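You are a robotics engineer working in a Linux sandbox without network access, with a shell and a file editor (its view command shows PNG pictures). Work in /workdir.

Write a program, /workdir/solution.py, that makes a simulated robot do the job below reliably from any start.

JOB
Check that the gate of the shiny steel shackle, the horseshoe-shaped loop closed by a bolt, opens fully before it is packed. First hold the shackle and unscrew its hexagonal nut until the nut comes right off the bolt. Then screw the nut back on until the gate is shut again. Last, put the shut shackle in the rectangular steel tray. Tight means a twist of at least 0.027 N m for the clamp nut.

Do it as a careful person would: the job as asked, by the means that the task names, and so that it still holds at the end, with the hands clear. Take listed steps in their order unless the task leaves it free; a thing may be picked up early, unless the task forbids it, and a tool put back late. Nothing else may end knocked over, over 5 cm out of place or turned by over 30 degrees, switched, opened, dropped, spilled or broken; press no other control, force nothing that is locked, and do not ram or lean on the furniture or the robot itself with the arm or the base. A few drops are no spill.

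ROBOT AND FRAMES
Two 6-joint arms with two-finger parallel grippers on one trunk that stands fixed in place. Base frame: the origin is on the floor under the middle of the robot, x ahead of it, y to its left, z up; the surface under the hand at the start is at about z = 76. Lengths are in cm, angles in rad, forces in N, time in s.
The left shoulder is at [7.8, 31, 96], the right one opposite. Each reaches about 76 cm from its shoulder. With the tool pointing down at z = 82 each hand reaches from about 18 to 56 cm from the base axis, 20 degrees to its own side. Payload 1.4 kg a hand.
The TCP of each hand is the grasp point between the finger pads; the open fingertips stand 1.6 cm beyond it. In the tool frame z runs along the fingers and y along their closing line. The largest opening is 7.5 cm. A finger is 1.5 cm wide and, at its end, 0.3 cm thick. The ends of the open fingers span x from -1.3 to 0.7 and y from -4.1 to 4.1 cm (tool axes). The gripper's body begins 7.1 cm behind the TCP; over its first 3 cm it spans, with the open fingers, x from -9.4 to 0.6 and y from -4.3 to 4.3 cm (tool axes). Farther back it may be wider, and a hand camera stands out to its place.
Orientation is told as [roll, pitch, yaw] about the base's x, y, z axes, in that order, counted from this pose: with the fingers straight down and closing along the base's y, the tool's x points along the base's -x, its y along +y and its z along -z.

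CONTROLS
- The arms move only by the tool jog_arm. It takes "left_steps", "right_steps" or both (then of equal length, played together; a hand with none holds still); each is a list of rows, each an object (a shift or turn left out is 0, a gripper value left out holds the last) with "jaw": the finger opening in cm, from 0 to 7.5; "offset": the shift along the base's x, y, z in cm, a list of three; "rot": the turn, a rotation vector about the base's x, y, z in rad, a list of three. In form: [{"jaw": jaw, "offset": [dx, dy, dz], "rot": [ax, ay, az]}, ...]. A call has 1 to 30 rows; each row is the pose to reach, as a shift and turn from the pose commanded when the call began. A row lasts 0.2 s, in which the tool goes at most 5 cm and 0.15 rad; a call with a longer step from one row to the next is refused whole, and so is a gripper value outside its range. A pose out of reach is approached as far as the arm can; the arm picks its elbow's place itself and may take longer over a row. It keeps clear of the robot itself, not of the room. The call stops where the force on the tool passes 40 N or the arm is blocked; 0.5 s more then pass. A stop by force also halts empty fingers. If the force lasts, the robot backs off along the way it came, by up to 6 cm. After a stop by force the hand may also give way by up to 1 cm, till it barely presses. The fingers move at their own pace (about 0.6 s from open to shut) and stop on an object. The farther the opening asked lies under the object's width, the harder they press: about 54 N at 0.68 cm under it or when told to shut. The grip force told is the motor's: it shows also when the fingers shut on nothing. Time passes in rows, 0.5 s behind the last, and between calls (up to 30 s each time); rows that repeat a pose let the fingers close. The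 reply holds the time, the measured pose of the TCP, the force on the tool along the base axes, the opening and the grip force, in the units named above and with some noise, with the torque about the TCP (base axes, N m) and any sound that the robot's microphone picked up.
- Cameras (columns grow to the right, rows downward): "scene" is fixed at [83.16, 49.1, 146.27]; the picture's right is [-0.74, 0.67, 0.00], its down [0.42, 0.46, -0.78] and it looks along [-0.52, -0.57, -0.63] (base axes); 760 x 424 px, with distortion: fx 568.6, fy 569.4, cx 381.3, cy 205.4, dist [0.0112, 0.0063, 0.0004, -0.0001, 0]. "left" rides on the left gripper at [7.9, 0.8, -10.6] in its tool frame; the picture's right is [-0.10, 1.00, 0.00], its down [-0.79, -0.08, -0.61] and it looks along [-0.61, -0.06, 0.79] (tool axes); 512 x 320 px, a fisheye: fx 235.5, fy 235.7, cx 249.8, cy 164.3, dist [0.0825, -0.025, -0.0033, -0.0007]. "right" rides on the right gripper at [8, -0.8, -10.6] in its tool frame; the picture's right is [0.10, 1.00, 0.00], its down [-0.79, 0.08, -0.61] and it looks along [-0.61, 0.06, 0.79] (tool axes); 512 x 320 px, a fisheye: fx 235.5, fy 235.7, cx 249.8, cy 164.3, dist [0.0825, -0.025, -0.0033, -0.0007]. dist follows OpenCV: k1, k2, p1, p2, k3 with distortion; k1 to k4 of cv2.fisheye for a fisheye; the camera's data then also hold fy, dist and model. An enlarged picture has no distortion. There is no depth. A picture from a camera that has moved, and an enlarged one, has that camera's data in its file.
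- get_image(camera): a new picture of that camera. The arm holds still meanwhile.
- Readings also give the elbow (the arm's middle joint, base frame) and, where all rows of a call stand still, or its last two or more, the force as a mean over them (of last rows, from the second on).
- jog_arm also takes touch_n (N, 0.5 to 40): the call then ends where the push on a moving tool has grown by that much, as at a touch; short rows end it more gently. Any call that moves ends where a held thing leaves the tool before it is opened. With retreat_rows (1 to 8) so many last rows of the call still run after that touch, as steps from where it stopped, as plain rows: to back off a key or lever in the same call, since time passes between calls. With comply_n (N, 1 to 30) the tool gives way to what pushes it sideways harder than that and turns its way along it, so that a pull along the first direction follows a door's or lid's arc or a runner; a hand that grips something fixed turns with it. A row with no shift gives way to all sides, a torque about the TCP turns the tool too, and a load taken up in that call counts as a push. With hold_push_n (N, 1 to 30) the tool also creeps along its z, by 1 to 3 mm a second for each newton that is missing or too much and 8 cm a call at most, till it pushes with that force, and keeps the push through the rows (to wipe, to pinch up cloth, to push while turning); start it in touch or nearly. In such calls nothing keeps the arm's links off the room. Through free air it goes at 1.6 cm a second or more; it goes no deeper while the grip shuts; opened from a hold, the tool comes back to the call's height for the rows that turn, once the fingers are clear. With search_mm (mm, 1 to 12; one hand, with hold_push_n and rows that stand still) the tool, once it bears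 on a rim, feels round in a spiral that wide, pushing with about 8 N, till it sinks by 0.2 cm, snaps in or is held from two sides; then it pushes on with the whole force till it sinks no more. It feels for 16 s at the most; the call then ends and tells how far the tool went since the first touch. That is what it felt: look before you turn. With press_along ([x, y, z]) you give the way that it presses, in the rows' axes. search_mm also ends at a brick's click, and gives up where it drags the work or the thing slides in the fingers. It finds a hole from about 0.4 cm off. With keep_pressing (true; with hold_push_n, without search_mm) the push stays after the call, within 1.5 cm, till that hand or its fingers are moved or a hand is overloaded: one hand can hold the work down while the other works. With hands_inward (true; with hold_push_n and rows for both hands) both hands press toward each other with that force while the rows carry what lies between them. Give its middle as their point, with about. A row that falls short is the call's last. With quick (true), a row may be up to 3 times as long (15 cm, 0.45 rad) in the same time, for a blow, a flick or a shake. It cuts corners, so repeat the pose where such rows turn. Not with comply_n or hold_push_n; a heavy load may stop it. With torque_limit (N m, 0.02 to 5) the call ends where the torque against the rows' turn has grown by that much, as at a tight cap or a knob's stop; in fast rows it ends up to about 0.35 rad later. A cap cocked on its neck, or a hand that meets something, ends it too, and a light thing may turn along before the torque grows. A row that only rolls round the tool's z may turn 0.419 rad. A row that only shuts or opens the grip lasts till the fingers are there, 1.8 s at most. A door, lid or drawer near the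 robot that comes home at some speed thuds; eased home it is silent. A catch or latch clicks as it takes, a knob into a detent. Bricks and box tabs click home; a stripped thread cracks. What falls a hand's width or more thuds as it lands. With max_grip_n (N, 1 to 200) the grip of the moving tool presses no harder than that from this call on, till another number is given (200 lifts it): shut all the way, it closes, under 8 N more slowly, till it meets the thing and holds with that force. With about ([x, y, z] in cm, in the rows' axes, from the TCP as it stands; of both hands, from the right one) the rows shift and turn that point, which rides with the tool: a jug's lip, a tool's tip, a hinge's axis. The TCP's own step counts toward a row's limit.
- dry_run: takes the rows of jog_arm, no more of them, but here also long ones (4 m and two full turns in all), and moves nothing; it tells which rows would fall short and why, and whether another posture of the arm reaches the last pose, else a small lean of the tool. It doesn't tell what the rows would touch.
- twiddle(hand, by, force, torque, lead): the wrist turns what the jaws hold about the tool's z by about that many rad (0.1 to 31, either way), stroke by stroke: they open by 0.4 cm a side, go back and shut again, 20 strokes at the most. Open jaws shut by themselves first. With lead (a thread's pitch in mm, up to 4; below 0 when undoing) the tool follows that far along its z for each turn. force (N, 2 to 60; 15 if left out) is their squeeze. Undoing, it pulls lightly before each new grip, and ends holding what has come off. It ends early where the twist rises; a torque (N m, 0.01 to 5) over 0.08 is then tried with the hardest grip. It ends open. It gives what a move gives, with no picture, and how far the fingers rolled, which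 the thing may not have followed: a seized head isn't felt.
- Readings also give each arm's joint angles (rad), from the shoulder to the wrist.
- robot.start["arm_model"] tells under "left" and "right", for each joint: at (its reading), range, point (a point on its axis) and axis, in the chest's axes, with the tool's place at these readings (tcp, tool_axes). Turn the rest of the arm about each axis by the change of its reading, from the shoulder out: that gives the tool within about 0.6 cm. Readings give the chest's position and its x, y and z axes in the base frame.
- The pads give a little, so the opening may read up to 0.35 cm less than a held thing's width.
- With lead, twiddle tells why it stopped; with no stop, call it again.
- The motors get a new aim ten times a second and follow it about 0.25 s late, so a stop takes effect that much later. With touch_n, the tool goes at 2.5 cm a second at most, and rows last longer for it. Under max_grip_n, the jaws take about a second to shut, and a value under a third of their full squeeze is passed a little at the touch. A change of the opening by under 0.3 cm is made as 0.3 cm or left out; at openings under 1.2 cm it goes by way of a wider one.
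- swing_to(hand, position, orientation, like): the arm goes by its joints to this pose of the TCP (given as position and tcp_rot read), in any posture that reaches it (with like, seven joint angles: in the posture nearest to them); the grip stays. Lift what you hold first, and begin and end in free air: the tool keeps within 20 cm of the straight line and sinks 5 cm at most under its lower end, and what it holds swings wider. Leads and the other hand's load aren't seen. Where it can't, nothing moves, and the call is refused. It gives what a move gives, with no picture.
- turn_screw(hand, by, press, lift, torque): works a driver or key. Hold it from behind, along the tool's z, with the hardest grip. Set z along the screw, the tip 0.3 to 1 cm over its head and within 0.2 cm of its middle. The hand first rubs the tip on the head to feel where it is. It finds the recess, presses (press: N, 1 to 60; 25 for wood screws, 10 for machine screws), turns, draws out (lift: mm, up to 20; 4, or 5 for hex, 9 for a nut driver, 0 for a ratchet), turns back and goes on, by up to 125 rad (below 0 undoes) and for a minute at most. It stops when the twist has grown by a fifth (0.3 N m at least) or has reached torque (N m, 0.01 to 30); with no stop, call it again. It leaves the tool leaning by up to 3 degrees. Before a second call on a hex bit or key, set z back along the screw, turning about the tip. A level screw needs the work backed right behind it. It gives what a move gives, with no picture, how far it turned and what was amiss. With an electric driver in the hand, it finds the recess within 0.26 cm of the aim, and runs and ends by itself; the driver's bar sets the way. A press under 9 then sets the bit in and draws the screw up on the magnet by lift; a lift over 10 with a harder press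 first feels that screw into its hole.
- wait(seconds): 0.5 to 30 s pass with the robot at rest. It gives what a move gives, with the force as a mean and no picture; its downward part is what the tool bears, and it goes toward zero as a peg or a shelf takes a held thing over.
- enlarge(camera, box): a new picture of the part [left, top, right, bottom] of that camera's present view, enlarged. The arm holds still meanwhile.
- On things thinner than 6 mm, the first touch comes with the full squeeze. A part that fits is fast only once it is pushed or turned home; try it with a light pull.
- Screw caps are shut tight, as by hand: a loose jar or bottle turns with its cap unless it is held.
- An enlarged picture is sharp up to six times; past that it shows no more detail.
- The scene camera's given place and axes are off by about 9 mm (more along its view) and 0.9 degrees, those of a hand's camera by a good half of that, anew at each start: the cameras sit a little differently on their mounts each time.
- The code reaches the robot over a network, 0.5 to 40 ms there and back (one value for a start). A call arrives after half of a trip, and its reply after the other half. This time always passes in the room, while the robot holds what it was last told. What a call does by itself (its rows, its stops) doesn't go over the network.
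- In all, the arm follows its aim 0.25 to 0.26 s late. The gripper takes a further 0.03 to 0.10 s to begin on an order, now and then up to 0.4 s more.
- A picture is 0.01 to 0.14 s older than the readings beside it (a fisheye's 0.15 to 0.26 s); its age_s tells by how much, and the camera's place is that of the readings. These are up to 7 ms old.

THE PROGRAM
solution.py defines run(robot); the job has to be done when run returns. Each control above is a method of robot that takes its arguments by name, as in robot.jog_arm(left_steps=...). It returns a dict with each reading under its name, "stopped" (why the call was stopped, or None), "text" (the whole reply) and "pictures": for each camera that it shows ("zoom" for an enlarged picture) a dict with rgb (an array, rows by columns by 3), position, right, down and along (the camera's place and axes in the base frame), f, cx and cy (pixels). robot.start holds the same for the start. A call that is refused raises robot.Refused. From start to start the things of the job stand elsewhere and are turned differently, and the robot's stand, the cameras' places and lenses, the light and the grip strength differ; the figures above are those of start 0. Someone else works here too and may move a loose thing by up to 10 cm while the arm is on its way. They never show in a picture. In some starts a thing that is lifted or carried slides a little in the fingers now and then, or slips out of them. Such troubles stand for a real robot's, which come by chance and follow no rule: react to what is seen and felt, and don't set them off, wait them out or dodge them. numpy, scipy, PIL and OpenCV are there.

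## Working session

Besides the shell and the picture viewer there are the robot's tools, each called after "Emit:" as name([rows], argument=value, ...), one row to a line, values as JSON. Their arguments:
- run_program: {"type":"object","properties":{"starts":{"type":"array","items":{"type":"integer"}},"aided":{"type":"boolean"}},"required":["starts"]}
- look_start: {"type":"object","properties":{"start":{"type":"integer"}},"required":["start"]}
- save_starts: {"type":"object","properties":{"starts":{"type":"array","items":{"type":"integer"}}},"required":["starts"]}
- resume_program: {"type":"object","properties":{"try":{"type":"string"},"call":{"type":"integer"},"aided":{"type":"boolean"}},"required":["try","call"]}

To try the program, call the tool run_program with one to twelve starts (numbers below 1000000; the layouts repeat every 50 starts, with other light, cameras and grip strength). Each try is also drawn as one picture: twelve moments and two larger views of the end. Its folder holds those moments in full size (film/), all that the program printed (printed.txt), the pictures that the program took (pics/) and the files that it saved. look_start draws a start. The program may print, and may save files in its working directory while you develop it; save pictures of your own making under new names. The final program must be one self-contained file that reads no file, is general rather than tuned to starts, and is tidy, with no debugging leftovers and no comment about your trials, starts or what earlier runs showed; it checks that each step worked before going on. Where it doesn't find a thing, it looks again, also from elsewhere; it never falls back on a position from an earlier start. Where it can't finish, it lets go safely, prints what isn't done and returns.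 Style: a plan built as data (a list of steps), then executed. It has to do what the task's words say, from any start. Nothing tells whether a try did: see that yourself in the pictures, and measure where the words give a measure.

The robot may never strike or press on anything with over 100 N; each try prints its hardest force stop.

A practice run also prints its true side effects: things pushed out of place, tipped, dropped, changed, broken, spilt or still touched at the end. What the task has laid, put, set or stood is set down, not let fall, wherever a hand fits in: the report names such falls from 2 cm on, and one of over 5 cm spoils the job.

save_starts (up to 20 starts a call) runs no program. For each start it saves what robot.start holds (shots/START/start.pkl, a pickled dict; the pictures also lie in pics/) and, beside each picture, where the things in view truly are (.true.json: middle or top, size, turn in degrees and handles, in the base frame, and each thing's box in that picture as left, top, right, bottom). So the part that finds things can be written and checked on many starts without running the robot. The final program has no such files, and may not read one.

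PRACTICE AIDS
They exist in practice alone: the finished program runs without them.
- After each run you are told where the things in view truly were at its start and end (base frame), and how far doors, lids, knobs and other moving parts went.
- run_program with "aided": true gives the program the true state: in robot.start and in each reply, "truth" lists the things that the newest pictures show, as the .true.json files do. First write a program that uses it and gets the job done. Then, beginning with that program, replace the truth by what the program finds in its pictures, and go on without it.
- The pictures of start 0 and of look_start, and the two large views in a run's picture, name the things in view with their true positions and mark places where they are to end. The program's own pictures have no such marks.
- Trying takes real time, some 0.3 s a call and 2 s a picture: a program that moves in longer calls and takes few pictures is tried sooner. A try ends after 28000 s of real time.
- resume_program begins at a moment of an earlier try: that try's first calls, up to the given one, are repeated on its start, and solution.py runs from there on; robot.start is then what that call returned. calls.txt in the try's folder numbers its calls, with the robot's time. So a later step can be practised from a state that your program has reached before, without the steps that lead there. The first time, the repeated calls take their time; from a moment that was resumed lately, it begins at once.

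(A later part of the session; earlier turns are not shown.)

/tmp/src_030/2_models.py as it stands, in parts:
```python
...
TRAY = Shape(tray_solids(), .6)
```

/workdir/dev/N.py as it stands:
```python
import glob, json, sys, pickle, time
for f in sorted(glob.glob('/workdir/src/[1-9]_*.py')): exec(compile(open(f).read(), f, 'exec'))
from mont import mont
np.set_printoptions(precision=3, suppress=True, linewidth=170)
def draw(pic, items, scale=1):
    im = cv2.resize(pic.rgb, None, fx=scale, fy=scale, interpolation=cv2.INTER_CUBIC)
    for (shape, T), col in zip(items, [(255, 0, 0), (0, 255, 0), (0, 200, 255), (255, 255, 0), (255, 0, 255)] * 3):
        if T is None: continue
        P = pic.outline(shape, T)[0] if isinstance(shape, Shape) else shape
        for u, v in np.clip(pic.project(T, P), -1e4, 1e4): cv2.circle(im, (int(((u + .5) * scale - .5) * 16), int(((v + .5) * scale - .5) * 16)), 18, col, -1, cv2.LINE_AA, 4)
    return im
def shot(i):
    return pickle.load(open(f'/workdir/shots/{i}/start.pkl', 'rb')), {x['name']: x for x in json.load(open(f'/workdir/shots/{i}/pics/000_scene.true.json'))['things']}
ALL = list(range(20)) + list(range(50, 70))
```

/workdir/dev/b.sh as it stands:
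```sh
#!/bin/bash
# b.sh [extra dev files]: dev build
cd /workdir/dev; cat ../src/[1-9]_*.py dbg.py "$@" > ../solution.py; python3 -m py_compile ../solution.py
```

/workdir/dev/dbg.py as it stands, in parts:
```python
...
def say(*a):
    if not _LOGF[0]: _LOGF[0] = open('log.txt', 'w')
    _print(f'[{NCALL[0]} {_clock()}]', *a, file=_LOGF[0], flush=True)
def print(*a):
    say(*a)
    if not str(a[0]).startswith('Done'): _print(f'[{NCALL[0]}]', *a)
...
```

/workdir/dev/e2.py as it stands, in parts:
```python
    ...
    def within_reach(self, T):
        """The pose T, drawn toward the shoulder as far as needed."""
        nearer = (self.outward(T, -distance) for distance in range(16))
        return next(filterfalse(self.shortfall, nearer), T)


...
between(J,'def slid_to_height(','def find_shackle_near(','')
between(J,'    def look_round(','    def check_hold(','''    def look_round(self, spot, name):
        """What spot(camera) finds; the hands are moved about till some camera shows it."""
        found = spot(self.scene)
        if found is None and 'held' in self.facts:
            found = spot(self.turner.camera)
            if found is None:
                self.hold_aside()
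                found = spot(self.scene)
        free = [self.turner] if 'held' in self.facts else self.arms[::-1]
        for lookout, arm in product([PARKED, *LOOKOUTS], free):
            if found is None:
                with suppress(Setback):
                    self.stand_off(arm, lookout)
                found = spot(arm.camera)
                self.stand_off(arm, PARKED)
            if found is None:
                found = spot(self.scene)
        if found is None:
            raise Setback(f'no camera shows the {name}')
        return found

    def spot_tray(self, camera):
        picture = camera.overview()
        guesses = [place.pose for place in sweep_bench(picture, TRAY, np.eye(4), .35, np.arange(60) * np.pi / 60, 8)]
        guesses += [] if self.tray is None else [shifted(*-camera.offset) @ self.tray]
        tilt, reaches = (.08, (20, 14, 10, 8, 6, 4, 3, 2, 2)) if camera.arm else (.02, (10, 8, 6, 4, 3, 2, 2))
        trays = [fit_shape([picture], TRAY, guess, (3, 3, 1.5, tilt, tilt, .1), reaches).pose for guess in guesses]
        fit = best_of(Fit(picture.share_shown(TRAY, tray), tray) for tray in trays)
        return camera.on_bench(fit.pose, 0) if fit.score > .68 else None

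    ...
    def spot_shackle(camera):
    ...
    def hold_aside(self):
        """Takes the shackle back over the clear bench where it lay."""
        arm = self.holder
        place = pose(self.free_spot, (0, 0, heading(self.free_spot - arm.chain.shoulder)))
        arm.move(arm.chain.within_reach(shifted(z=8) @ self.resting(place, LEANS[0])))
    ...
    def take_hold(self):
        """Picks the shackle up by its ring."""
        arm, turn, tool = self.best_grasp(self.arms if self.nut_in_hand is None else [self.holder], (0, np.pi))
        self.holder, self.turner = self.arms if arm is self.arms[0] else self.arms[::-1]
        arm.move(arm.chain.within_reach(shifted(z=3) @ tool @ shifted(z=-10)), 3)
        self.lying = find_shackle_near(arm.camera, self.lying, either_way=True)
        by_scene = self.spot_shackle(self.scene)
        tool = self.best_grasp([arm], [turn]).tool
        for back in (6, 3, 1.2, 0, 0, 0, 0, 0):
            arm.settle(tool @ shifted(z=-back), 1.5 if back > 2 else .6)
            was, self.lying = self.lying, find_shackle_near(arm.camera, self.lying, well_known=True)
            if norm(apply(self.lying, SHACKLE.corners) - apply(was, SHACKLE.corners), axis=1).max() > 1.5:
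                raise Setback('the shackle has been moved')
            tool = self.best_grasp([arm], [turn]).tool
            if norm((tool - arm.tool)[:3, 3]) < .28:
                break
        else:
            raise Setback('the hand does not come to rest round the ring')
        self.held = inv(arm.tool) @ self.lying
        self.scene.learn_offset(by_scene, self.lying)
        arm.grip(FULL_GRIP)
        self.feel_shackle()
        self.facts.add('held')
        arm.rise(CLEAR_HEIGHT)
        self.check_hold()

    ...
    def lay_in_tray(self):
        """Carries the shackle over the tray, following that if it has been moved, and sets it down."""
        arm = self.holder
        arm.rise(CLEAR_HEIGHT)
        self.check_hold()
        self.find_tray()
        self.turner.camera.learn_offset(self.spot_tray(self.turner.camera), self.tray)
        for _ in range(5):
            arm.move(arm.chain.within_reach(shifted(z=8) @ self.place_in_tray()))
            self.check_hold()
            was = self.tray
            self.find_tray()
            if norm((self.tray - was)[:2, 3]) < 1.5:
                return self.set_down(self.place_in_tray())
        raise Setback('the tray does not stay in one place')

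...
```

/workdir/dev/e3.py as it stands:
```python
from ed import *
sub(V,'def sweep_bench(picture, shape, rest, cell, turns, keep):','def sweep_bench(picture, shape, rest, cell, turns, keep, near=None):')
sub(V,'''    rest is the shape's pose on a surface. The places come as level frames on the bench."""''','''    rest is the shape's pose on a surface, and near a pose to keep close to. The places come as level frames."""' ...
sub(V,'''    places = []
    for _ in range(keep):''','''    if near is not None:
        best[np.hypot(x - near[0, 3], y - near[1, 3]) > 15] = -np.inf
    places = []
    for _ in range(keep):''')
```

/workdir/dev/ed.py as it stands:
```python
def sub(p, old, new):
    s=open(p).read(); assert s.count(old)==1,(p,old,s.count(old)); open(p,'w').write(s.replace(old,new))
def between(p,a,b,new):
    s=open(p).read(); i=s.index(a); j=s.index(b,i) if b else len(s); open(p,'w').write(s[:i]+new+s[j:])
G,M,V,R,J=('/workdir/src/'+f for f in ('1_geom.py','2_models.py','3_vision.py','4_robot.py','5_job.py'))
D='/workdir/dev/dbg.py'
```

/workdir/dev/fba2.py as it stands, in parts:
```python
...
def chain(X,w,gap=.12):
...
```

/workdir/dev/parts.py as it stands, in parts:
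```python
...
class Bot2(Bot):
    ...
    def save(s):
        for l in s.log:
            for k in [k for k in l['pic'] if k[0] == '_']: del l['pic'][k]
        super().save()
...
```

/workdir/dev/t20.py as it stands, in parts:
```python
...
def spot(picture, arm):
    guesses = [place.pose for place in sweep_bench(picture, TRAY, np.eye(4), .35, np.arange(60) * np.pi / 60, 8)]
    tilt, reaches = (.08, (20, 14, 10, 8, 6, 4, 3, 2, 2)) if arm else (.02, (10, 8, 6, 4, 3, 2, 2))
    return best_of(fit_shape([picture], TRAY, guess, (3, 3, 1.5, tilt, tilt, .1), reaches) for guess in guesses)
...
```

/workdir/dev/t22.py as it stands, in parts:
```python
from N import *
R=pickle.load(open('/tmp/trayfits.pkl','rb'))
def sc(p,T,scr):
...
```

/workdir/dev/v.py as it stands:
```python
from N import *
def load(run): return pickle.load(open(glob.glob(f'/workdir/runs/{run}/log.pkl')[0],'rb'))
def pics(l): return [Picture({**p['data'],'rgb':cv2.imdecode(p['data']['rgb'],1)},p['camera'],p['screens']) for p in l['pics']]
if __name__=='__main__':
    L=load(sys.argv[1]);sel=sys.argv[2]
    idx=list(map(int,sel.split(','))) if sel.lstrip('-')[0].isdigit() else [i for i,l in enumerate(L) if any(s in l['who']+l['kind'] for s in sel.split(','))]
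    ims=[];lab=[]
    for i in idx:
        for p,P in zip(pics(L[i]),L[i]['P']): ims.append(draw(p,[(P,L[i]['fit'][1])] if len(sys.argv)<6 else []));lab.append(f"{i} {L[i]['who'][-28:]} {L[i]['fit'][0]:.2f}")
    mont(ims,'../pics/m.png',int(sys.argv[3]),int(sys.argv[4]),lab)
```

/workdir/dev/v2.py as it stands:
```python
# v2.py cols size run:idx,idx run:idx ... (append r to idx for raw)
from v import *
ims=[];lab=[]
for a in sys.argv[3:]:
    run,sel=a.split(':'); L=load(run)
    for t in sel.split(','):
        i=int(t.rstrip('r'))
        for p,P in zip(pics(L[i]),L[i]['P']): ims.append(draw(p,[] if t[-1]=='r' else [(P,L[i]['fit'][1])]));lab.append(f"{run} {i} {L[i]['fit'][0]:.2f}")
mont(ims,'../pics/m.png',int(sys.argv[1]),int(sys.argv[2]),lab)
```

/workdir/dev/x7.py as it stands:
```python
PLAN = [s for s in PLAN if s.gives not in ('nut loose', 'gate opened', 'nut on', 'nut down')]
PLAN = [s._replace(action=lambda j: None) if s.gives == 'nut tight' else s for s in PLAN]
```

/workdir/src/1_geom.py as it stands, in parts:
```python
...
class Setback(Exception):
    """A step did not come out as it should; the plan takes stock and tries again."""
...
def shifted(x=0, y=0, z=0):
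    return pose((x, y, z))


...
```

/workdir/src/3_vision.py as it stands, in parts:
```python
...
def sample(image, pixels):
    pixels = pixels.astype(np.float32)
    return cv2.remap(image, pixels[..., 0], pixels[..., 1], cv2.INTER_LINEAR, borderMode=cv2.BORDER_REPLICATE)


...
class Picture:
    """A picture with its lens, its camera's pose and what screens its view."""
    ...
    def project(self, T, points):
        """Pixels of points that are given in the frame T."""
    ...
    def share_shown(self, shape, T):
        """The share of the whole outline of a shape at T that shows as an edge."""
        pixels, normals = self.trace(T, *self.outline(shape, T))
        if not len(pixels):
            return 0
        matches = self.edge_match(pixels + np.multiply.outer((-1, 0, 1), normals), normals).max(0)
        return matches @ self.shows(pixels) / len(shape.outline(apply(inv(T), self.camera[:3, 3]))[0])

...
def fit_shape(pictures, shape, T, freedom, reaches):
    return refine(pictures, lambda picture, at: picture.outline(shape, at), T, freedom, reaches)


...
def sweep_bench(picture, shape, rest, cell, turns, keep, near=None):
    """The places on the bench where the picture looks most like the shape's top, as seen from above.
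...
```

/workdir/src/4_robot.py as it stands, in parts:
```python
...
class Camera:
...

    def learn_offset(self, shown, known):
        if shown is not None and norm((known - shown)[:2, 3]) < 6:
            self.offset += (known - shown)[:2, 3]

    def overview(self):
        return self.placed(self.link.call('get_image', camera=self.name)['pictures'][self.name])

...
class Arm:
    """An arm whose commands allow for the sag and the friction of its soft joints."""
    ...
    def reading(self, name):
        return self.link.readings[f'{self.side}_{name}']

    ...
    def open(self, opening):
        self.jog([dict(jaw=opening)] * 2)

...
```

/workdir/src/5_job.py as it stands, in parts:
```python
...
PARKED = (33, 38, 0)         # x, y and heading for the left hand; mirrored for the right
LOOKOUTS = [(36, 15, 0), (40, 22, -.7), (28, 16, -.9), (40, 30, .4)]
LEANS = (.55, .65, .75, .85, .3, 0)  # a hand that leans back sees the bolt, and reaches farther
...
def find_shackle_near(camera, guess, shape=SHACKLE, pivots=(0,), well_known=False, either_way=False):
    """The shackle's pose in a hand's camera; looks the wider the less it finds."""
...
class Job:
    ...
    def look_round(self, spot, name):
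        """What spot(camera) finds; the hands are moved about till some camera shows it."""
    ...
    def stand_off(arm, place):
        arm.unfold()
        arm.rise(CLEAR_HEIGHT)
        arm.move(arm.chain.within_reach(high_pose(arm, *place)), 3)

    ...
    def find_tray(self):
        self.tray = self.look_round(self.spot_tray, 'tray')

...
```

```bash
cd /workdir/dev; cat > e4.py <<'E'
from ed import *
sub(V,'turns, keep, near=None):','turns, keep):')
sub(V,'''    rest is the shape's pose on a surface, and near a pose to keep close to. The places come as level frames."""''','''    rest is the shape's pose on a surface. The places come as level frames on the bench."""''')
sub(V,'''    if near is not None:
        best[np.hypot(x - near[0, 3], y - near[1, 3]) > 15] = -np.inf
''','')
between(R,'    def learn_offset(','    def overview(','''    def learn_offset(self, known, *sightings):
        """Corrects the offset by the newest sighting of a thing whose pose is known; returns the correction."""
        errors = [(known - shown)[:2, 3] for shown in sightings if shown is not None]
        error = errors[-1] if errors and norm(errors[-1]) < 4.5 else np.zeros(2)
        self.offset += error
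        return shifted(*error)

''')
sub(J,'''        arm.move(arm.chain.within_reach(shifted(z=3) @ tool @ shifted(z=-10)), 3)
        self.lying = find_shackle_near(arm.camera, self.lying, either_way=True)
        by_scene = self.spot_shackle(self.scene)
''','''        sightings = [self.spot_shackle(self.scene)]
        arm.move(arm.chain.within_reach(shifted(z=3) @ tool @ shifted(z=-10)), 3)
        self.lying = find_shackle_near(arm.camera, self.lying, either_way=True)
        sightings.append(self.spot_shackle(self.scene))
''')
sub(J,'''        self.scene.learn_offset(by_scene, self.lying)
''','''        self.tray = self.scene.learn_offset(self.lying, *sightings) @ self.tray
''')
sub(J,'''        self.find_tray()
        self.turner.camera.learn_offset(self.spot_tray(self.turner.camera), self.tray)
''','''        self.turner.camera.learn_offset(self.tray, self.spot_tray(self.turner.camera))
''')
sub(J,'LOOKOUTS = [(36, 15, 0), (40, 22, -.7), (28, 16, -.9), (40, 30, .4)]','LOOKOUTS = [(36, 15, 0), (31, 38, -.9), (40, 22, -.7), (28, 16, -.9), (40, 30, .4)]')
between(J,'    def look_round(','    def spot_tray(','''    def look_round(self, spot, name):
        """What spot(camera) finds; the hands are moved about till some camera shows it."""
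        free = [self.turner] if 'held' in self.facts else self.arms
        for camera in (self.scene, *(arm.camera for arm in free)):
            if (found := spot(camera)) is not None:
                return found
        if 'held' in self.facts:
            self.hold_aside()
        for lookout, arm in product(LOOKOUTS, free):
            if (found := spot(self.scene)) is None:
                with suppress(Setback):
                    self.stand_off(arm, lookout)
                found = spot(arm.camera)
                self.stand_off(arm, PARKED)
            if found is not None:
                return found
        raise Setback(f'no camera shows the {name}')

''')
open(D,'a').write('''_lower = Arm.lower
def lower(self, T):
    mv = self.move; L = []
    def move(X, *a, **k): mv(X, *a, **k); L.append(f"{(X - T)[2, 3]:.1f}:{(self.tool - X)[2, 3]:.2f}/{self.reading('contact_force')[2]:.0f}")
    self.move = move
    try: return _lower(self, T)
    finally: del self.move; say('  LOWER', *L)
Arm.lower = lower
''')
E
python3 e4.py; ./b.sh x7.py
```

```text
(no output)
```

Emit:
run_program(starts=[16,59,11,3])

```text
start 16: the program ran to its end; ended at 324 s after 242 calls; force stops 0; side effects: none; picture: runs/032_start16/film.png
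truly, at the start (base frame, cm): gate clamp middle [50.0, 9.6, 77.4], turned 0.0 degrees; steel tray middle [25.6, -12.0, 78.0], turned 58.0 degrees; rusty plate middle [39.8, -37.3, 76.1], turned -135.0 degrees; scrap plate middle [46.2, -30.9, 76.1], turned -135.0 degrees; angle iron middle [52.3, -25.3, 77.7], turned 126.0 degrees; cement flake middle [51.3, -44.2, 76.2], turned -32.0 degrees; cement flake middle [52.7, -42.1, 76.1], turned -5.0 degrees; clamp nut middle [46.7, 7.4, 77.6], turned 0.0 degrees; stone chip middle [55.9, -23.3, 76.8], turned -104.0 degrees; polish tin middle [14.8, -62.9, 77.4], turned -135.0 degrees; stone chip middle [57.0, -39.6, 76.4], turned -112.0 degrees; stone chip middle [58.4, -26.3, 76.5], turned -125.0 degrees; stone chip middle [57.5, -20.0, 76.7], turned -78.0 degrees; cement flake middle [55.8, -49.2, 76.2], turned -24.0 degrees; stone chip middle [60.4, -23.7, 76.3], turned -29.0 degrees; stone chip middle [61.4, -34.3, 76.4], turned -121.0 degrees
truly, at the end (base frame, cm): gate clamp middle [53.3, 12.2, 77.4], turned -24.0 degrees; steel tray middle [25.5, -12.0, 78.0], turned 58.0 degrees; rusty plate middle [39.8, -37.3, 76.1], turned -135.0 degrees; scrap plate middle [46.2, -30.9, 76.1], turned -135.0 degrees; cement flake middle [51.3, -44.2, 76.2], turned -32.0 degrees; cement flake middle [52.7, -42.1, 76.1], turned -5.0 degrees; angle iron middle [52.3, -25.3, 77.7], turned 126.0 degrees; stone chip middle [57.0, -39.6, 76.4], turned -112.0 degrees; cement flake middle [55.8, -49.2, 76.2], turned -24.0 degrees; gear wheel middle [41.8, -65.9, 80.0], turned -135.0 degrees; stone chip middle [55.9, -23.3, 76.8], turned -104.0 degrees; stone chip middle [60.7, -40.1, 76.4], turned -36.0 degrees; stone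 chip middle [58.4, -26.3, 76.5], turned -125.0 degrees; stone chip middle [61.4, -34.3, 76.4], turned -121.0 degrees; polish tin middle [14.8, -62.9, 77.4], turned -135.0 degrees; clamp nut middle [49.4, 11.5, 77.6], turned -24.0 degrees
[86] Could not lay the shackle in the tray: no camera shows the tray.
[116] Could not lay the shackle in the tray: no camera shows the tray.
[144] Could not lay the shackle in the tray: no camera shows the tray.
[172] Could not lay the shackle in the tray: no camera shows the tray.
[200] Could not lay the shackle in the tray: no camera shows the tray.
[228] Could not lay the shackle in the tray: no camera shows the tray.
[242] Not done: lay the shackle in the tray; see that it lies in the tray.
[242] real 452 cpu 55

start 59: the program ran to its end; ended at 141 s after 166 calls; force stops 0; side effects: none; picture: runs/032_start59/film.png
truly, at the start (base frame, cm): gate clamp middle [57.1, 2.6, 77.4], turned 0.0 degrees; steel tray middle [40.0, -19.7, 78.0], turned 138.0 degrees; rusty plate middle [46.9, -44.4, 76.1], turned -135.0 degrees; scrap plate middle [53.3, -38.0, 76.1], turned -135.0 degrees; angle iron middle [59.4, -32.4, 77.7], turned 126.0 degrees; stone chip middle [63.0, -30.4, 76.8], turned -104.0 degrees; stone chip middle [64.6, -27.0, 76.7], turned -78.0 degrees; stone chip middle [65.5, -33.4, 76.5], turned -125.0 degrees; stone chip middle [68.6, -35.3, 76.4], turned -41.0 degrees; cement flake middle [58.4, -51.3, 76.2], turned -32.0 degrees
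truly, at the end (base frame, cm): gate clamp middle [38.5, -17.0, 77.8], turned -57.0 degrees; steel tray middle [40.0, -19.7, 78.0], turned 138.0 degrees; rusty plate middle [46.9, -44.4, 76.1], turned -135.0 degrees; clamp nut middle [34.9, -15.4, 78.0], turned -57.0 degrees; scrap plate middle [53.3, -38.0, 76.1], turned -135.0 degrees; angle iron middle [59.4, -32.4, 77.7], turned 126.0 degrees; cement flake middle [58.4, -51.3, 76.2], turned -32.0 degrees; stone chip middle [63.0, -30.4, 76.8], turned -104.0 degrees; stone chip middle [64.1, -46.7, 76.4], turned -112.0 degrees; stone chip middle [65.5, -33.4, 76.5], turned -125.0 degrees; stone chip middle [64.6, -27.0, 76.7], turned -78.0 degrees; polish tin middle [21.9, -70.0, 77.4], turned -135.0 degrees; stone chip middle [68.4, -41.3, 76.4], turned -121.0 degrees; stone chip middle [68.6, -35.3, 76.4], turned -41.0 degrees; stone chip middle [67.8, -47.2, 76.4], turned -36.0 degrees; gear wheel middle [48.9, -73.0, 80.0], turned -135.0 degrees
[166] real 209 cpu 34

start 11: the program ran to its end; ended at 91 s after 83 calls; force stops 0; side effects: none; picture: runs/032_start11/film.png
truly, at the start (base frame, cm): gate clamp middle [64.1, 9.7, 77.4], turned 0.0 degrees; steel tray middle [45.6, -8.8, 78.0], turned 107.0 degrees; rusty plate middle [54.0, -37.3, 76.1], turned -135.0 degrees; clamp nut middle [60.8, 7.5, 77.6], turned 0.0 degrees; scrap plate middle [60.4, -30.9, 76.1], turned -135.0 degrees; angle iron middle [66.5, -25.3, 77.7], turned 126.0 degrees
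truly, at the end (base frame, cm): gate clamp middle [45.9, -8.7, 77.8], turned -47.0 degrees; steel tray middle [45.6, -8.8, 78.0], turned 107.0 degrees; rusty plate middle [54.0, -37.3, 76.1], turned -135.0 degrees; polish tin middle [29.0, -62.9, 77.4], turned -135.0 degrees; cement flake middle [57.6, -47.6, 76.2], turned -16.0 degrees; scrap plate middle [60.4, -30.9, 76.1], turned -135.0 degrees; clamp nut middle [42.0, -7.8, 78.0], turned -47.0 degrees; cement flake middle [61.4, -52.8, 76.1], turned 26.0 degrees; cement flake middle [63.2, -49.6, 76.2], turned 3.0 degrees; wax tin middle [35.7, -71.1, 77.7], turned -135.0 degrees; cement flake middle [65.5, -44.2, 76.2], turned -32.0 degrees; cement flake middle [66.8, -42.1, 76.1], turned -5.0 degrees; gear wheel middle [56.0, -65.9, 80.0], turned -135.0 degrees; angle iron middle [66.5, -25.3, 77.7], turned 126.0 degrees; cement flake middle [64.1, -53.6, 76.2], turned -102.0 degrees; wire end middle [67.0, -47.8, 76.1], turned -92.0 degrees
[83] real 130 cpu 14

start 3: the program ran to its end; ended at 100 s after 87 calls; force stops 0; side effects: none; picture: runs/032_start3/film.png
truly, at the start (base frame, cm): gate clamp middle [60.6, 6.1, 77.4], turned 0.0 degrees; steel tray middle [38.4, -21.3, 78.0], turned -126.0 degrees; rusty plate middle [50.4, -40.9, 76.1], turned -135.0 degrees; clamp nut middle [57.3, 3.9, 77.6], turned 0.0 degrees; scrap plate middle [56.9, -34.4, 76.1], turned -135.0 degrees; angle iron middle [62.9, -28.8, 77.7], turned 126.0 degrees; stone chip middle [66.5, -26.8, 76.8], turned -104.0 degrees
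truly, at the end (base frame, cm): gate clamp middle [39.8, -19.9, 77.8], turned -55.0 degrees; steel tray middle [38.4, -21.3, 78.0], turned -126.0 degrees; rusty plate middle [50.4, -40.9, 76.1], turned -135.0 degrees; clamp nut middle [36.2, -18.4, 78.0], turned -55.0 degrees; cement flake middle [54.1, -51.2, 76.2], turned -16.0 degrees; scrap plate middle [56.9, -34.4, 76.1], turned -135.0 degrees; polish tin middle [25.5, -66.5, 77.4], turned -135.0 degrees; angle iron middle [62.9, -28.8, 77.7], turned 126.0 degrees; cement flake middle [61.9, -47.8, 76.2], turned -32.0 degrees; cement flake middle [59.7, -53.2, 76.2], turned 3.0 degrees; cement flake middle [57.8, -56.4, 76.1], turned 26.0 degrees; cement flake middle [63.3, -45.6, 76.1], turned -5.0 degrees; wire end middle [63.5, -51.3, 76.1], turned -92.0 degrees; cement flake middle [65.0, -47.6, 76.2], turned -115.0 degrees; cement flake middle [60.5, -57.2, 76.2], turned -102.0 degrees; cement flake middle [66.6, -38.4, 76.2], turned -46.0 degrees
[87] real 138 cpu 14
```

```bash
cd /workdir/runs; grep "LOWER\|TRAY" 032_*/log.txt | cut -c1-260
```

```text
032_start11/log.txt:[1 0.0]   #0 TRAY scene 0.88 [ 46.67  -11.495  76.      0.004   0.023   1.896]
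032_start11/log.txt:[60 58.4]   #26 TRAY right 0.93 [ 47.057 -10.477  76.     -0.066  -0.04    1.873]
032_start11/log.txt:[63 61.4]   #28 TRAY scene 0.79 [45.765 -8.714 76.     0.004  0.046  1.909]
032_start11/log.txt:[77 78.4]   LOWER 8.0:0.10/-4 8.0:0.11/-2 8.0:0.08/-2 5.0:0.52/-0 5.0:0.22/0 5.0:-0.00/-2 4.0:0.06/0 3.0:0.17/0 2.0:0.13/-0 1.5:0.45/-1 1.0:0.42/0 0.5:0.33/0 0.0:0.38/1 -0.5:0.88/2
032_start11/log.txt:[83 91.4]   #31 TRAY scene 0.87 [45.738 -8.7   76.     0.008  0.04   1.9  ]
032_start16/log.txt:[1 0.0]   #0 TRAY scene 0.72 [ 26.648 -14.365  76.     -0.016   0.035   1.026]
032_start16/log.txt:[61 65.9]   #20 TRAY right 0.62 None
032_start16/log.txt:[64 70.9]   #22 TRAY scene 0.65 None
032_start16/log.txt:[65 70.9]   #23 TRAY right 0.43 None
032_start16/log.txt:[67 76.3]   #24 TRAY scene 0.44 None
032_start16/log.txt:[69 79.2]   #25 TRAY right 0.43 None
032_start16/log.txt:[71 82.0]   #26 TRAY scene 0.44 None
032_start16/log.txt:[73 85.0]   #27 TRAY right 0.61 None
032_start16/log.txt:[75 88.0]   #28 TRAY scene 0.44 None
032_start16/log.txt:[77 90.6]   #29 TRAY right 0.60 None
032_start16/log.txt:[79 93.2]   #30 TRAY scene 0.44 None
032_start16/log.txt:[81 96.2]   #31 TRAY right 0.60 None
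032_start16/log.txt:[83 99.3]   #32 TRAY scene 0.43 None
032_start16/log.txt:[85 101.7]   #33 TRAY right 0.21 None
032_start16/log.txt:[91 105.8]   #36 TRAY right 0.61 None
032_start16/log.txt:[94 113.4]   #38 TRAY scene 0.65 None
032_start16/log.txt:[95 113.4]   #39 TRAY right 0.42 None
032_start16/log.txt:[97 118.9]   #40 TRAY scene 0.44 None
032_start16/log.txt:[99 121.7]   #41 TRAY right 0.47 None
032_start16/log.txt:[101 124.6]   #42 TRAY scene 0.42 None
032_start16/log.txt:[103 127.7]   #43 TRAY right 0.61 None
032_start16/log.txt:[105 130.7]   #44 TRAY scene 0.45 None
032_start16/log.txt:[107 133.4]   #45 TRAY right 0.59 None
032_start16/log.txt:[109 136.1]   #46 TRAY scene 0.45 None
032_start16/log.txt:[111 139.1]   #47 TRAY right 0.60 None
032_start16/log.txt:[113 142.2]   #48 TRAY scene 0.42 None
032_start16/log.txt:[115 144.6]   #49 TRAY right 0.20 None
032_start16/log.txt:[119 147.9]   #51 TRAY right 0.62 None
032_start16/log.txt:[122 153.0]   #53 TRAY scene 0.65 None
032_start16/log.txt:[123 153.0]   #54 TRAY right 0.45 None
032_start16/log.txt:[125 158.4]   #55 TRAY scene 0.45 None
032_start16/log.txt:[127 161.3]   #56 TRAY right 0.45 None
032_start16/log.txt:[129 164.2]   #57 TRAY scene 0.43 None
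032_start16/log.txt:[131 167.2]   #58 TRAY right 0.61 None
032_start16/log.txt:[133 170.3]   #59 TRAY scene 0.43 None
032_start16/log.txt:[135 173.0]   #60 TRAY right 0.59 None
032_start16/log.txt:[137 175.7]   #61 TRAY scene 0.46 None
032_start16/log.txt:[139 178.7]   #62 TRAY right 0.59 None
032_start16/log.txt:[141 181.8]   #63 TRAY scene 0.43 None
032_start16/log.txt:[143 184.3]   #64 TRAY right 0.20 None
032_start16/log.txt:[147 187.4]   #66 TRAY right 0.62 None
032_start16/log.txt:[150 192.5]   #68 TRAY scene 0.65 None
032_start16/log.txt:[151 192.5]   #69 TRAY right 0.45 None
032_start16/log.txt:[153 198.0]   #70 TRAY scene 0.42 None
032_start16/log.txt:[155 200.9]   #71 TRAY right 0.44 None
032_start16/log.txt:[157 203.7]   #72 TRAY scene 0.41 None
032_start16/log.txt:[159 206.8]   #73 TRAY right 0.62 None
032_start16/log.txt:[161 209.9]   #74 TRAY scene 0.45 None
032_start16/log.txt:[163 212.6]   #75 TRAY right 0.59 None
032_start16/log.txt:[165 215.3]   #76 TRAY scene 0.45 None
032_start16/log.txt:[167 218.3]   #77 TRAY right 0.59 None
032_start16/log.txt:[169 221.4]   #78 TRAY scene 0.43 None
032_start16/log.txt:[171 223.7]   #79 TRAY right 0.22 None
032_start16/log.txt:[175 227.0]   #81 TRAY right 0.62 None
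032_start16/log.txt:[178 232.1]   #83 TRAY scene 0.64 None
032_start16/log.txt:[179 232.1]   #84 TRAY right 0.47 None
032_start16/log.txt:[181 237.7]   #85 TRAY scene 0.45 None
032_start16/log.txt:[183 240.6]   #86 TRAY right 0.44 None
032_start16/log.txt:[185 243.5]   #87 TRAY scene 0.44 None
032_start16/log.txt:[187 246.6]   #88 TRAY right 0.63 None
032_start16/log.txt:[189 249.7]   #89 TRAY scene 0.46 None
032_start16/log.txt:[191 252.4]   #90 TRAY right 0.60 None
032_start16/log.txt:[193 255.1]   #91 TRAY scene 0.45 None
032_start16/log.txt:[195 258.2]   #92 TRAY right 0.60 None
032_start16/log.txt:[197 261.3]   #93 TRAY scene 0.42 None
032_start16/log.txt:[199 263.8]   #94 TRAY right 0.21 None
032_start16/log.txt:[203 267.0]   #96 TRAY right 0.61 None
032_start16/log.txt:[206 272.1]   #98 TRAY scene 0.64 None
032_start16/log.txt:[207 272.1]   #99 TRAY right 0.42 None
032_start16/log.txt:[209 277.7]   #100 TRAY scene 0.41 None
032_start16/log.txt:[211 280.6]   #101 TRAY right 0.45 None
032_start16/log.txt:[213 283.4]   #102 TRAY scene 0.41 None
032_start16/log.txt:[215 286.5]   #103 TRAY right 0.61 None
032_start16/log.txt:[217 289.5]   #104 TRAY scene 0.45 None
032_start16/log.txt:[219 292.1]   #105 TRAY right 0.59 None
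032_start16/log.txt:[221 294.8]   #106 TRAY scene 0.45 None
032_start16/log.txt:[223 297.8]   #107 TRAY right 0.60 None
032_start16/log.txt:[225 300.8]   #108 TRAY scene 0.45 None
032_start16/log.txt:[227 303.1]   #109 TRAY right 0.20 None
032_start16/log.txt:[239 317.4]   LOWER 8.0:-0.21/-3 8.0:-0.16/-2 8.0:-0.24/-2 8.0:-0.18/-3 5.0:0.24/0 5.0:0.13/-1 4.0:0.13/0 3.0:0.66/2 2.0:1.50/6
032_start3/log.txt:[1 0.0]   #0 TRAY scene 0.92 [ 37.184 -21.743  76.     -0.012   0.032   0.944]
032_start3/log.txt:[63 63.1]   #21 TRAY right 0.92 [ 38.229 -22.215  76.      0.007  -0.017   0.907]
032_start3/log.txt:[66 67.2]   #23 TRAY scene 0.79 [ 38.568 -21.214  76.     -0.016   0.047   0.932]
032_start3/log.txt:[81 85.7]   LOWER 8.0:0.33/-3 8.0:-0.36/-2 8.0:-0.03/-3 5.0:0.17/-2 5.0:-0.14/-2 5.0:0.28/-2 5.0:-0.29/-3 4.0:0.15/-1 3.0:0.54/-1 2.0:0.23/-0 1.5:0.66/1 1.0:0.29/0 0.5:0.56/2 0.0:0.55/-0 -0.5:1.03/2
032_start3/log.txt:[87 100.2]   #26 TRAY scene 0.92 [ 38.376 -21.147  76.     -0.018   0.037   0.941]
032_start59/log.txt:[1 0.0]   #0 TRAY scene 0.88 [ 39.417 -19.059  76.     -0.004   0.005   2.403]
032_start59/log.txt:[144 109.9]   #144 TRAY right 0.80 [ 40.608 -21.271  76.     -0.026   0.011   2.364]
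032_start59/log.txt:[147 114.0]   #146 TRAY scene 0.60 None
032_start59/log.txt:[148 114.0]   #147 TRAY right 0.69 [ 39.457 -19.048  76.     -0.013  -0.002   2.366]
032_start59/log.txt:[161 129.9]   LOWER 8.0:0.21/-3 8.0:0.10/0 5.0:-0.02/-1 5.0:-0.31/-2 5.0:-0.27/-2 5.0:0.60/-2 4.0:-0.85/-1 3.0:0.13/-1 2.0:-0.11/-0 1.5:0.29/-1 1.0:0.62/-1 0.5:0.38/1 0.0:0.87/1
032_start59/log.txt:[166 140.6]   #149 TRAY scene 0.86 [ 39.425 -19.05   76.     -0.004   0.007   2.402]
```

```bash
cd /workdir/dev; python3 v2.py 3 512 032_start16:27,29,31; grep -A200 "STEP take hold" ../runs/032_start59/log.txt | grep -B200 "STEP lay" | cut -c1-130 | grep -v "centre/sight" | awk 'NR<75'
```

```text
[97 65.2] STEP take hold of the shackle
[99 65.2]   #115 take_hold/spot_shackle 50 0.15 d [-0.307  1.325 -2.839 -0.029 -0.006  0.032]
[99 65.2]   #116 take_hold/spot_shackle 50 0.15 d [-0.051 -1.191  2.515 -0.023  0.012 -0.019]
[100 65.2]   #117 take_hold/spot_shackle 50 0.18 d [ 4.072 -2.026 -3.139 -0.015 -0.014  0.072]
[100 65.2]   #118 take_hold/spot_shackle 50 0.18 d [ 4.236  2.18   3.363 -0.031  0.02  -0.08 ]
[101 65.2]   #119 take_hold/spot_shackle 50 0.19 d [ 0.171 -3.134 -5.465  0.012  0.004  0.019]
[101 65.2]   #120 take_hold/spot_shackle 50 0.17 d [ 0.184  2.901  5.055 -0.001  0.004 -0.018]
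[102 65.2]   #121 take_hold/spot_shackle 50 0.18 d [ 2.876 -2.273 -3.659 -0.002 -0.019  0.067]
[102 65.2]   #122 take_hold/spot_shackle 50 0.18 d [ 2.95   2.305  3.659 -0.017  0.011 -0.072]
[104 70.7]   #123 take_hold 110 0.75 d [-1.607 -0.485  0.429 -0.02  -0.003  0.061]
[104 70.7]   #124 take_hold 10 0.70 d [-0.005 -0.002 -0.005 -0.    -0.     0.   ]
[106 70.7]   #125 take_hold/spot_shackle 50 0.18 d [ 3.238 -2.08  -3.307 -0.004 -0.015  0.066]
[106 70.7]   #126 take_hold/spot_shackle 50 0.18 d [ 3.501  2.305  3.632 -0.019  0.022 -0.077]
[107 70.7]   #127 take_hold/spot_shackle 50 0.18 d [ 1.086  0.194  1.141  0.011 -0.024  0.013]
[107 70.7]   #128 take_hold/spot_shackle 50 0.19 d [ 1.824  0.649 -3.4    0.016 -0.025 -0.025]
[108 70.7]   #129 take_hold/spot_shackle 50 0.27 d [-1.222  0.402 -2.397  0.003 -0.056 -0.051]
[108 70.7]   #130 take_hold/spot_shackle 50 0.27 d [-1.231 -0.38   2.406  0.003  0.055  0.047]
[109 70.7]   #131 take_hold/spot_shackle 50 0.21 d [-1.019 -0.018  2.879 -0.041 -0.007 -0.037]
[109 70.7]   #132 take_hold/spot_shackle 50 0.20 d [-2.141 -0.387 -4.12  -0.035 -0.012  0.046]
[114 77.2]   #133 take_hold 50 0.73 d [-0.132  0.282  0.091 -0.     0.001  0.005]
[119 80.8]   #134 take_hold 50 0.73 d [-0.103  0.01  -0.236  0.003  0.004 -0.003]
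[121 82.5]   #135 take_hold 50 0.73 d [ 0.053  0.03   0.011  0.002 -0.005  0.002]
[123 83.9]   #136 take_hold 50 0.76 d [ 0.074  0.008  0.034 -0.002 -0.002  0.   ]
[126 88.2]   #137 take_hold/check_hold 50 0.80 d [-0.104  0.002  0.018 -0.     0.    -0.009]
[126 88.2]   HELD [-0.038  0.001 -0.005  0.001  0.    -0.008] 5.61 52.9
[126 88.2] Done: take hold of the shackle.
[126 88.2] STEP bring the free hand to the nut
[127 88.2]   #138 bring_hands_together/check_hold 50 0.79 d [ 0.    -0.    -0.002  0.     0.    -0.   ]
[127 88.2]   HELD [-0.038  0.001 -0.007  0.001  0.    -0.008] 5.61 52.9
[132 93.3]   #139 bring_hands_together/check_hold 50 0.79 d [-0.002  0.    -0.001  0.    -0.     0.   ]
[132 93.3]   HELD [-0.04   0.001 -0.006  0.001 -0.    -0.008] 5.61 52.4
[136 99.5]   #140 bring_hands_together/sight 110 0.71 d [-0.489  0.492  0.735  0.017  0.069 -0.009]
[136 99.5]      bearing [  1.018 -10.641   0.496]
[138 101.5]   #141 bring_hands_together/sight 110 0.72 d [-0.136  0.    -0.018  0.003  0.002 -0.005]
[138 101.5]      bearing [ 0.181 -7.065  0.498]
[140 103.7]      bearing [ 0.062 -5.77   0.5  ]
[140 103.7] Done: bring the free hand to the nut.
[140 103.7] Done: tighten the nut.
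[140 103.7] STEP take the free hand away
[142 109.9] Done: take the free hand away.
[142 109.9] STEP lay the shackle in the tray
```

View /workdir/pics/m.png

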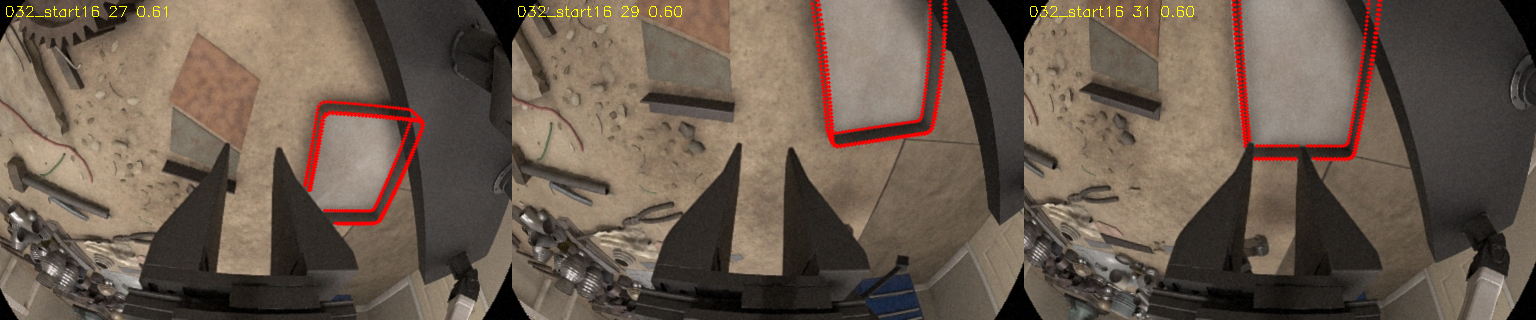

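```bash
cd /workdir/dev; grep "find_shackle" ../runs/032_start59/log.txt | awk '{printf "%s%s:%s ", $1,$3,$6}' | fold -w 220; echo; cat > t26.py <<'E'
from v import *
R=pickle.load(open('/tmp/trayfits.pkl','rb'))
def fits(picture, arm):
    guesses = [place.pose for place in sweep_bench(picture, TRAY, np.eye(4), .35, np.arange(60) * np.pi / 60, 8)]
    tilt, reaches = (.08, (20, 14, 10, 8, 6, 4, 3, 2, 2)) if arm else (.02, (10, 8, 6, 4, 3, 2, 2))
    return [tuple(fit_shape([picture], TRAY, guess, (3, 3, 1.5, tilt, tilt, .1), reaches)) for guess in guesses]
if not any(r['kind']=='hard' for r in R):
  for run,n in (('032_start16',16),('032_start59',9),('031_start11',9),('031_start59',9)):
    for e in [e for e in load(run) if e['kind']=='tray'][:n]:
        p=pics(e)[0]; R.append(dict(kind='hard',i=run+str(e['call']),data=p.data,camera=p.camera,scr=p.screens,c=np.array(shot(int(run[9:]))[1]['steel tray']['centre']),fits=fits(p,len(p.screens))))
  pickle.dump(R,open('/tmp/trayfits.pkl','wb'))
G=np.mgrid[-9:9.1:1.5,-5:5.1:1.25,2:2.1].reshape(3,-1).T
def busy(p,T):
    px=p.project(T,G); g=(sample(p.gradient,px[None])[0]**2).sum(1)
    return (g/(g+.02**2)).mean()
A=[]
for r in R:
    p=Picture(r['data'],r['camera'],r['scr']); eye=p.camera[:3,3]
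    for s,T in r['fits']:
        ray=T[:3,3]-eye; d=norm((T[:3,3]+ray*(76-T[2,3])/ray[2])[:2]-r['c'][:2])
        A.append((['scene','hover','right','left','hard'].index(r['kind']),d,s,p.share_shown(TRAY,T),busy(p,T),id(r)))
A=np.array(A); np.save('/tmp/A.npy',A)
for w in (0,.5,1):
  print('w',w)
  for k in range(5):
    B=A[A[:,0]==k]; S=B[:,3]-w*B[:,4]
    t=np.sort([S[(B[:,5]==i)&(B[:,1]<4.5)].max() for i in set(B[:,5]) if ((B[:,5]==i)&(B[:,1]<4.5)).any()])
    print('  ',k,t[:12].round(2),'far',np.sort(S[B[:,1]>15])[::-1][:4].round(2),'near',np.sort(S[(B[:,1]>6)&(B[:,1]<=15)])[::-1][:4].round(2))
E
python3 t26.py; python3 v2.py 4 380 032_start59:1,1r,3,5
```

```text
[3#1:0.20 [3#2:0.18 [4#3:0.17 [4#4:0.18 [5#5:0.13 [5#6:0.14 [6#7:0.17 [6#8:0.17 [8#9:0.10 [8#10:0.15 [9#11:0.13 [9#12:0.12 [10#13:0.07 [10#14:0.07 [11#15:0.10 [11#16:0.13 [13#17:0.13 [13#18:0.12 [14#19:0.14 [14#20:0.15 [
15#21:0.16 [15#22:0.16 [16#23:0.11 [16#24:0.11 [18#25:0.20 [18#26:0.19 [19#27:0.16 [19#28:0.18 [20#29:0.14 [20#30:0.14 [21#31:0.13 [21#32:0.12 [24#33:0.17 [24#34:0.15 [25#35:0.15 [25#36:0.14 [26#37:0.14 [26#38:0.14 [27#3
9:0.19 [27#40:0.19 [30#41:0.20 [30#42:0.18 [31#43:0.17 [31#44:0.18 [32#45:0.14 [32#46:0.14 [33#47:0.21 [33#48:0.21 [36#49:0.17 [36#50:0.18 [37#51:0.21 [37#52:0.20 [38#53:0.20 [38#54:0.20 [39#55:0.21 [39#56:0.21 [42#57:0.
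13 [42#58:0.14 [43#59:0.19 [43#60:0.18 [44#61:0.13 [44#62:0.13 [45#63:0.18 [45#64:0.18 [48#65:0.11 [48#66:0.12 [49#67:0.10 [49#68:0.10 [50#69:0.11 [50#70:0.12 [51#71:0.11 [51#72:0.10 [54#73:0.18 [54#74:0.18 [55#75:0.13 [
55#76:0.14 [56#77:0.17 [56#78:0.18 [57#79:0.17 [57#80:0.16 [60#81:0.21 [60#82:0.22 [61#83:0.12 [61#84:0.12 [62#85:0.19 [62#86:0.18 [63#87:0.09 [63#88:0.10 [66#89:0.18 [66#90:0.18 [67#91:0.14 [67#92:0.14 [68#93:0.16 [68#9
4:0.16 [69#95:0.17 [69#96:0.18 [72#97:0.14 [72#98:0.14 [73#99:0.16 [73#100:0.17 [74#101:0.11 [74#102:0.15 [75#103:0.13 [75#104:0.16 [78#105:0.15 [78#106:0.14 [79#107:0.17 [79#108:0.18 [80#109:0.18 [80#110:0.18 [81#111:0.
18 [81#112:0.18 [84#113:0.72 [84#114:0.70 
w 0
   0 [0.71 0.78 0.88 0.88 0.88 0.88 0.88 0.89 0.89 0.89 0.89 0.89] far [0.52 0.51 0.5  0.47] near [0.66 0.55 0.53 0.51]
   1 [0.74 0.76 0.77 0.78 0.78 0.78 0.79 0.8  0.8  0.81] far [0.58 0.58 0.52 0.49] near [0.49 0.46 0.44 0.44]
   2 [0.55 0.57 0.63 0.65 0.66 0.7  0.71 0.73 0.74 0.74 0.74 0.74] far [0.6  0.58 0.57 0.56] near [0.46 0.41 0.41 0.41]
   3 [0.4  0.5  0.53 0.54 0.54 0.55 0.6  0.62 0.63 0.7  0.7  0.73] far [0.57 0.56 0.54 0.54] near [0.75 0.63 0.63 0.55]
   4 [0.43 0.59 0.6  0.61 0.61 0.62 0.63 0.64 0.64 0.68 0.69 0.71] far [0.6  0.59 0.58 0.58] near [0.64 0.55 0.54 0.53]
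w 0.5
   0 [0.58 0.69 0.8  0.81 0.82 0.82 0.82 0.82 0.82 0.82 0.82 0.82] far [0.41 0.39 0.39 0.38] near [0.55 0.42 0.38 0.38]
   1 [0.54 0.6  0.62 0.65 0.66 0.66 0.67 0.67 0.68 0.69] far [0.4  0.39 0.38 0.37] near [0.32 0.31 0.27 0.2 ]
   2 [0.43 0.5  0.56 0.57 0.63 0.67 0.67 0.67 0.68 0.68 0.7  0.7 ] far [0.45 0.45 0.41 0.4 ] near [0.35 0.28 0.26 0.26]
   3 [0.34 0.39 0.43 0.43 0.44 0.48 0.52 0.53 0.54 0.63 0.65 0.66] far [0.38 0.37 0.37 0.36] near [0.62 0.5  0.49 0.47]
   4 [0.4  0.4  0.45 0.46 0.52 0.53 0.54 0.55 0.56 0.59 0.6  0.6 ] far [0.41 0.41 0.4  0.4 ] near [0.39 0.38 0.35 0.34]
w 1
   0 [0.45 0.61 0.72 0.72 0.72 0.73 0.73 0.74 0.75 0.75 0.76 0.76] far [0.34 0.34 0.31 0.31] near [0.44 0.32 0.27 0.25]
   1 [0.34 0.4  0.48 0.51 0.52 0.53 0.56 0.56 0.56 0.58] far [0.33 0.32 0.28 0.27] near [ 0.17  0.17  0.05 -0.03]
   2 [0.3  0.42 0.47 0.51 0.59 0.6  0.61 0.63 0.63 0.64 0.65 0.66] far [0.35 0.33 0.3  0.26] near [0.25 0.15 0.14 0.12]
   3 [0.28 0.29 0.32 0.32 0.33 0.42 0.43 0.43 0.47 0.56 0.56 0.63] far [0.24 0.23 0.22 0.22] near [0.49 0.46 0.43 0.37]
   4 [0.18 0.27 0.27 0.36 0.42 0.43 0.46 0.47 0.47 0.48 0.49 0.5 ] far [0.33 0.33 0.31 0.3 ] near [0.24 0.21 0.19 0.19]
```

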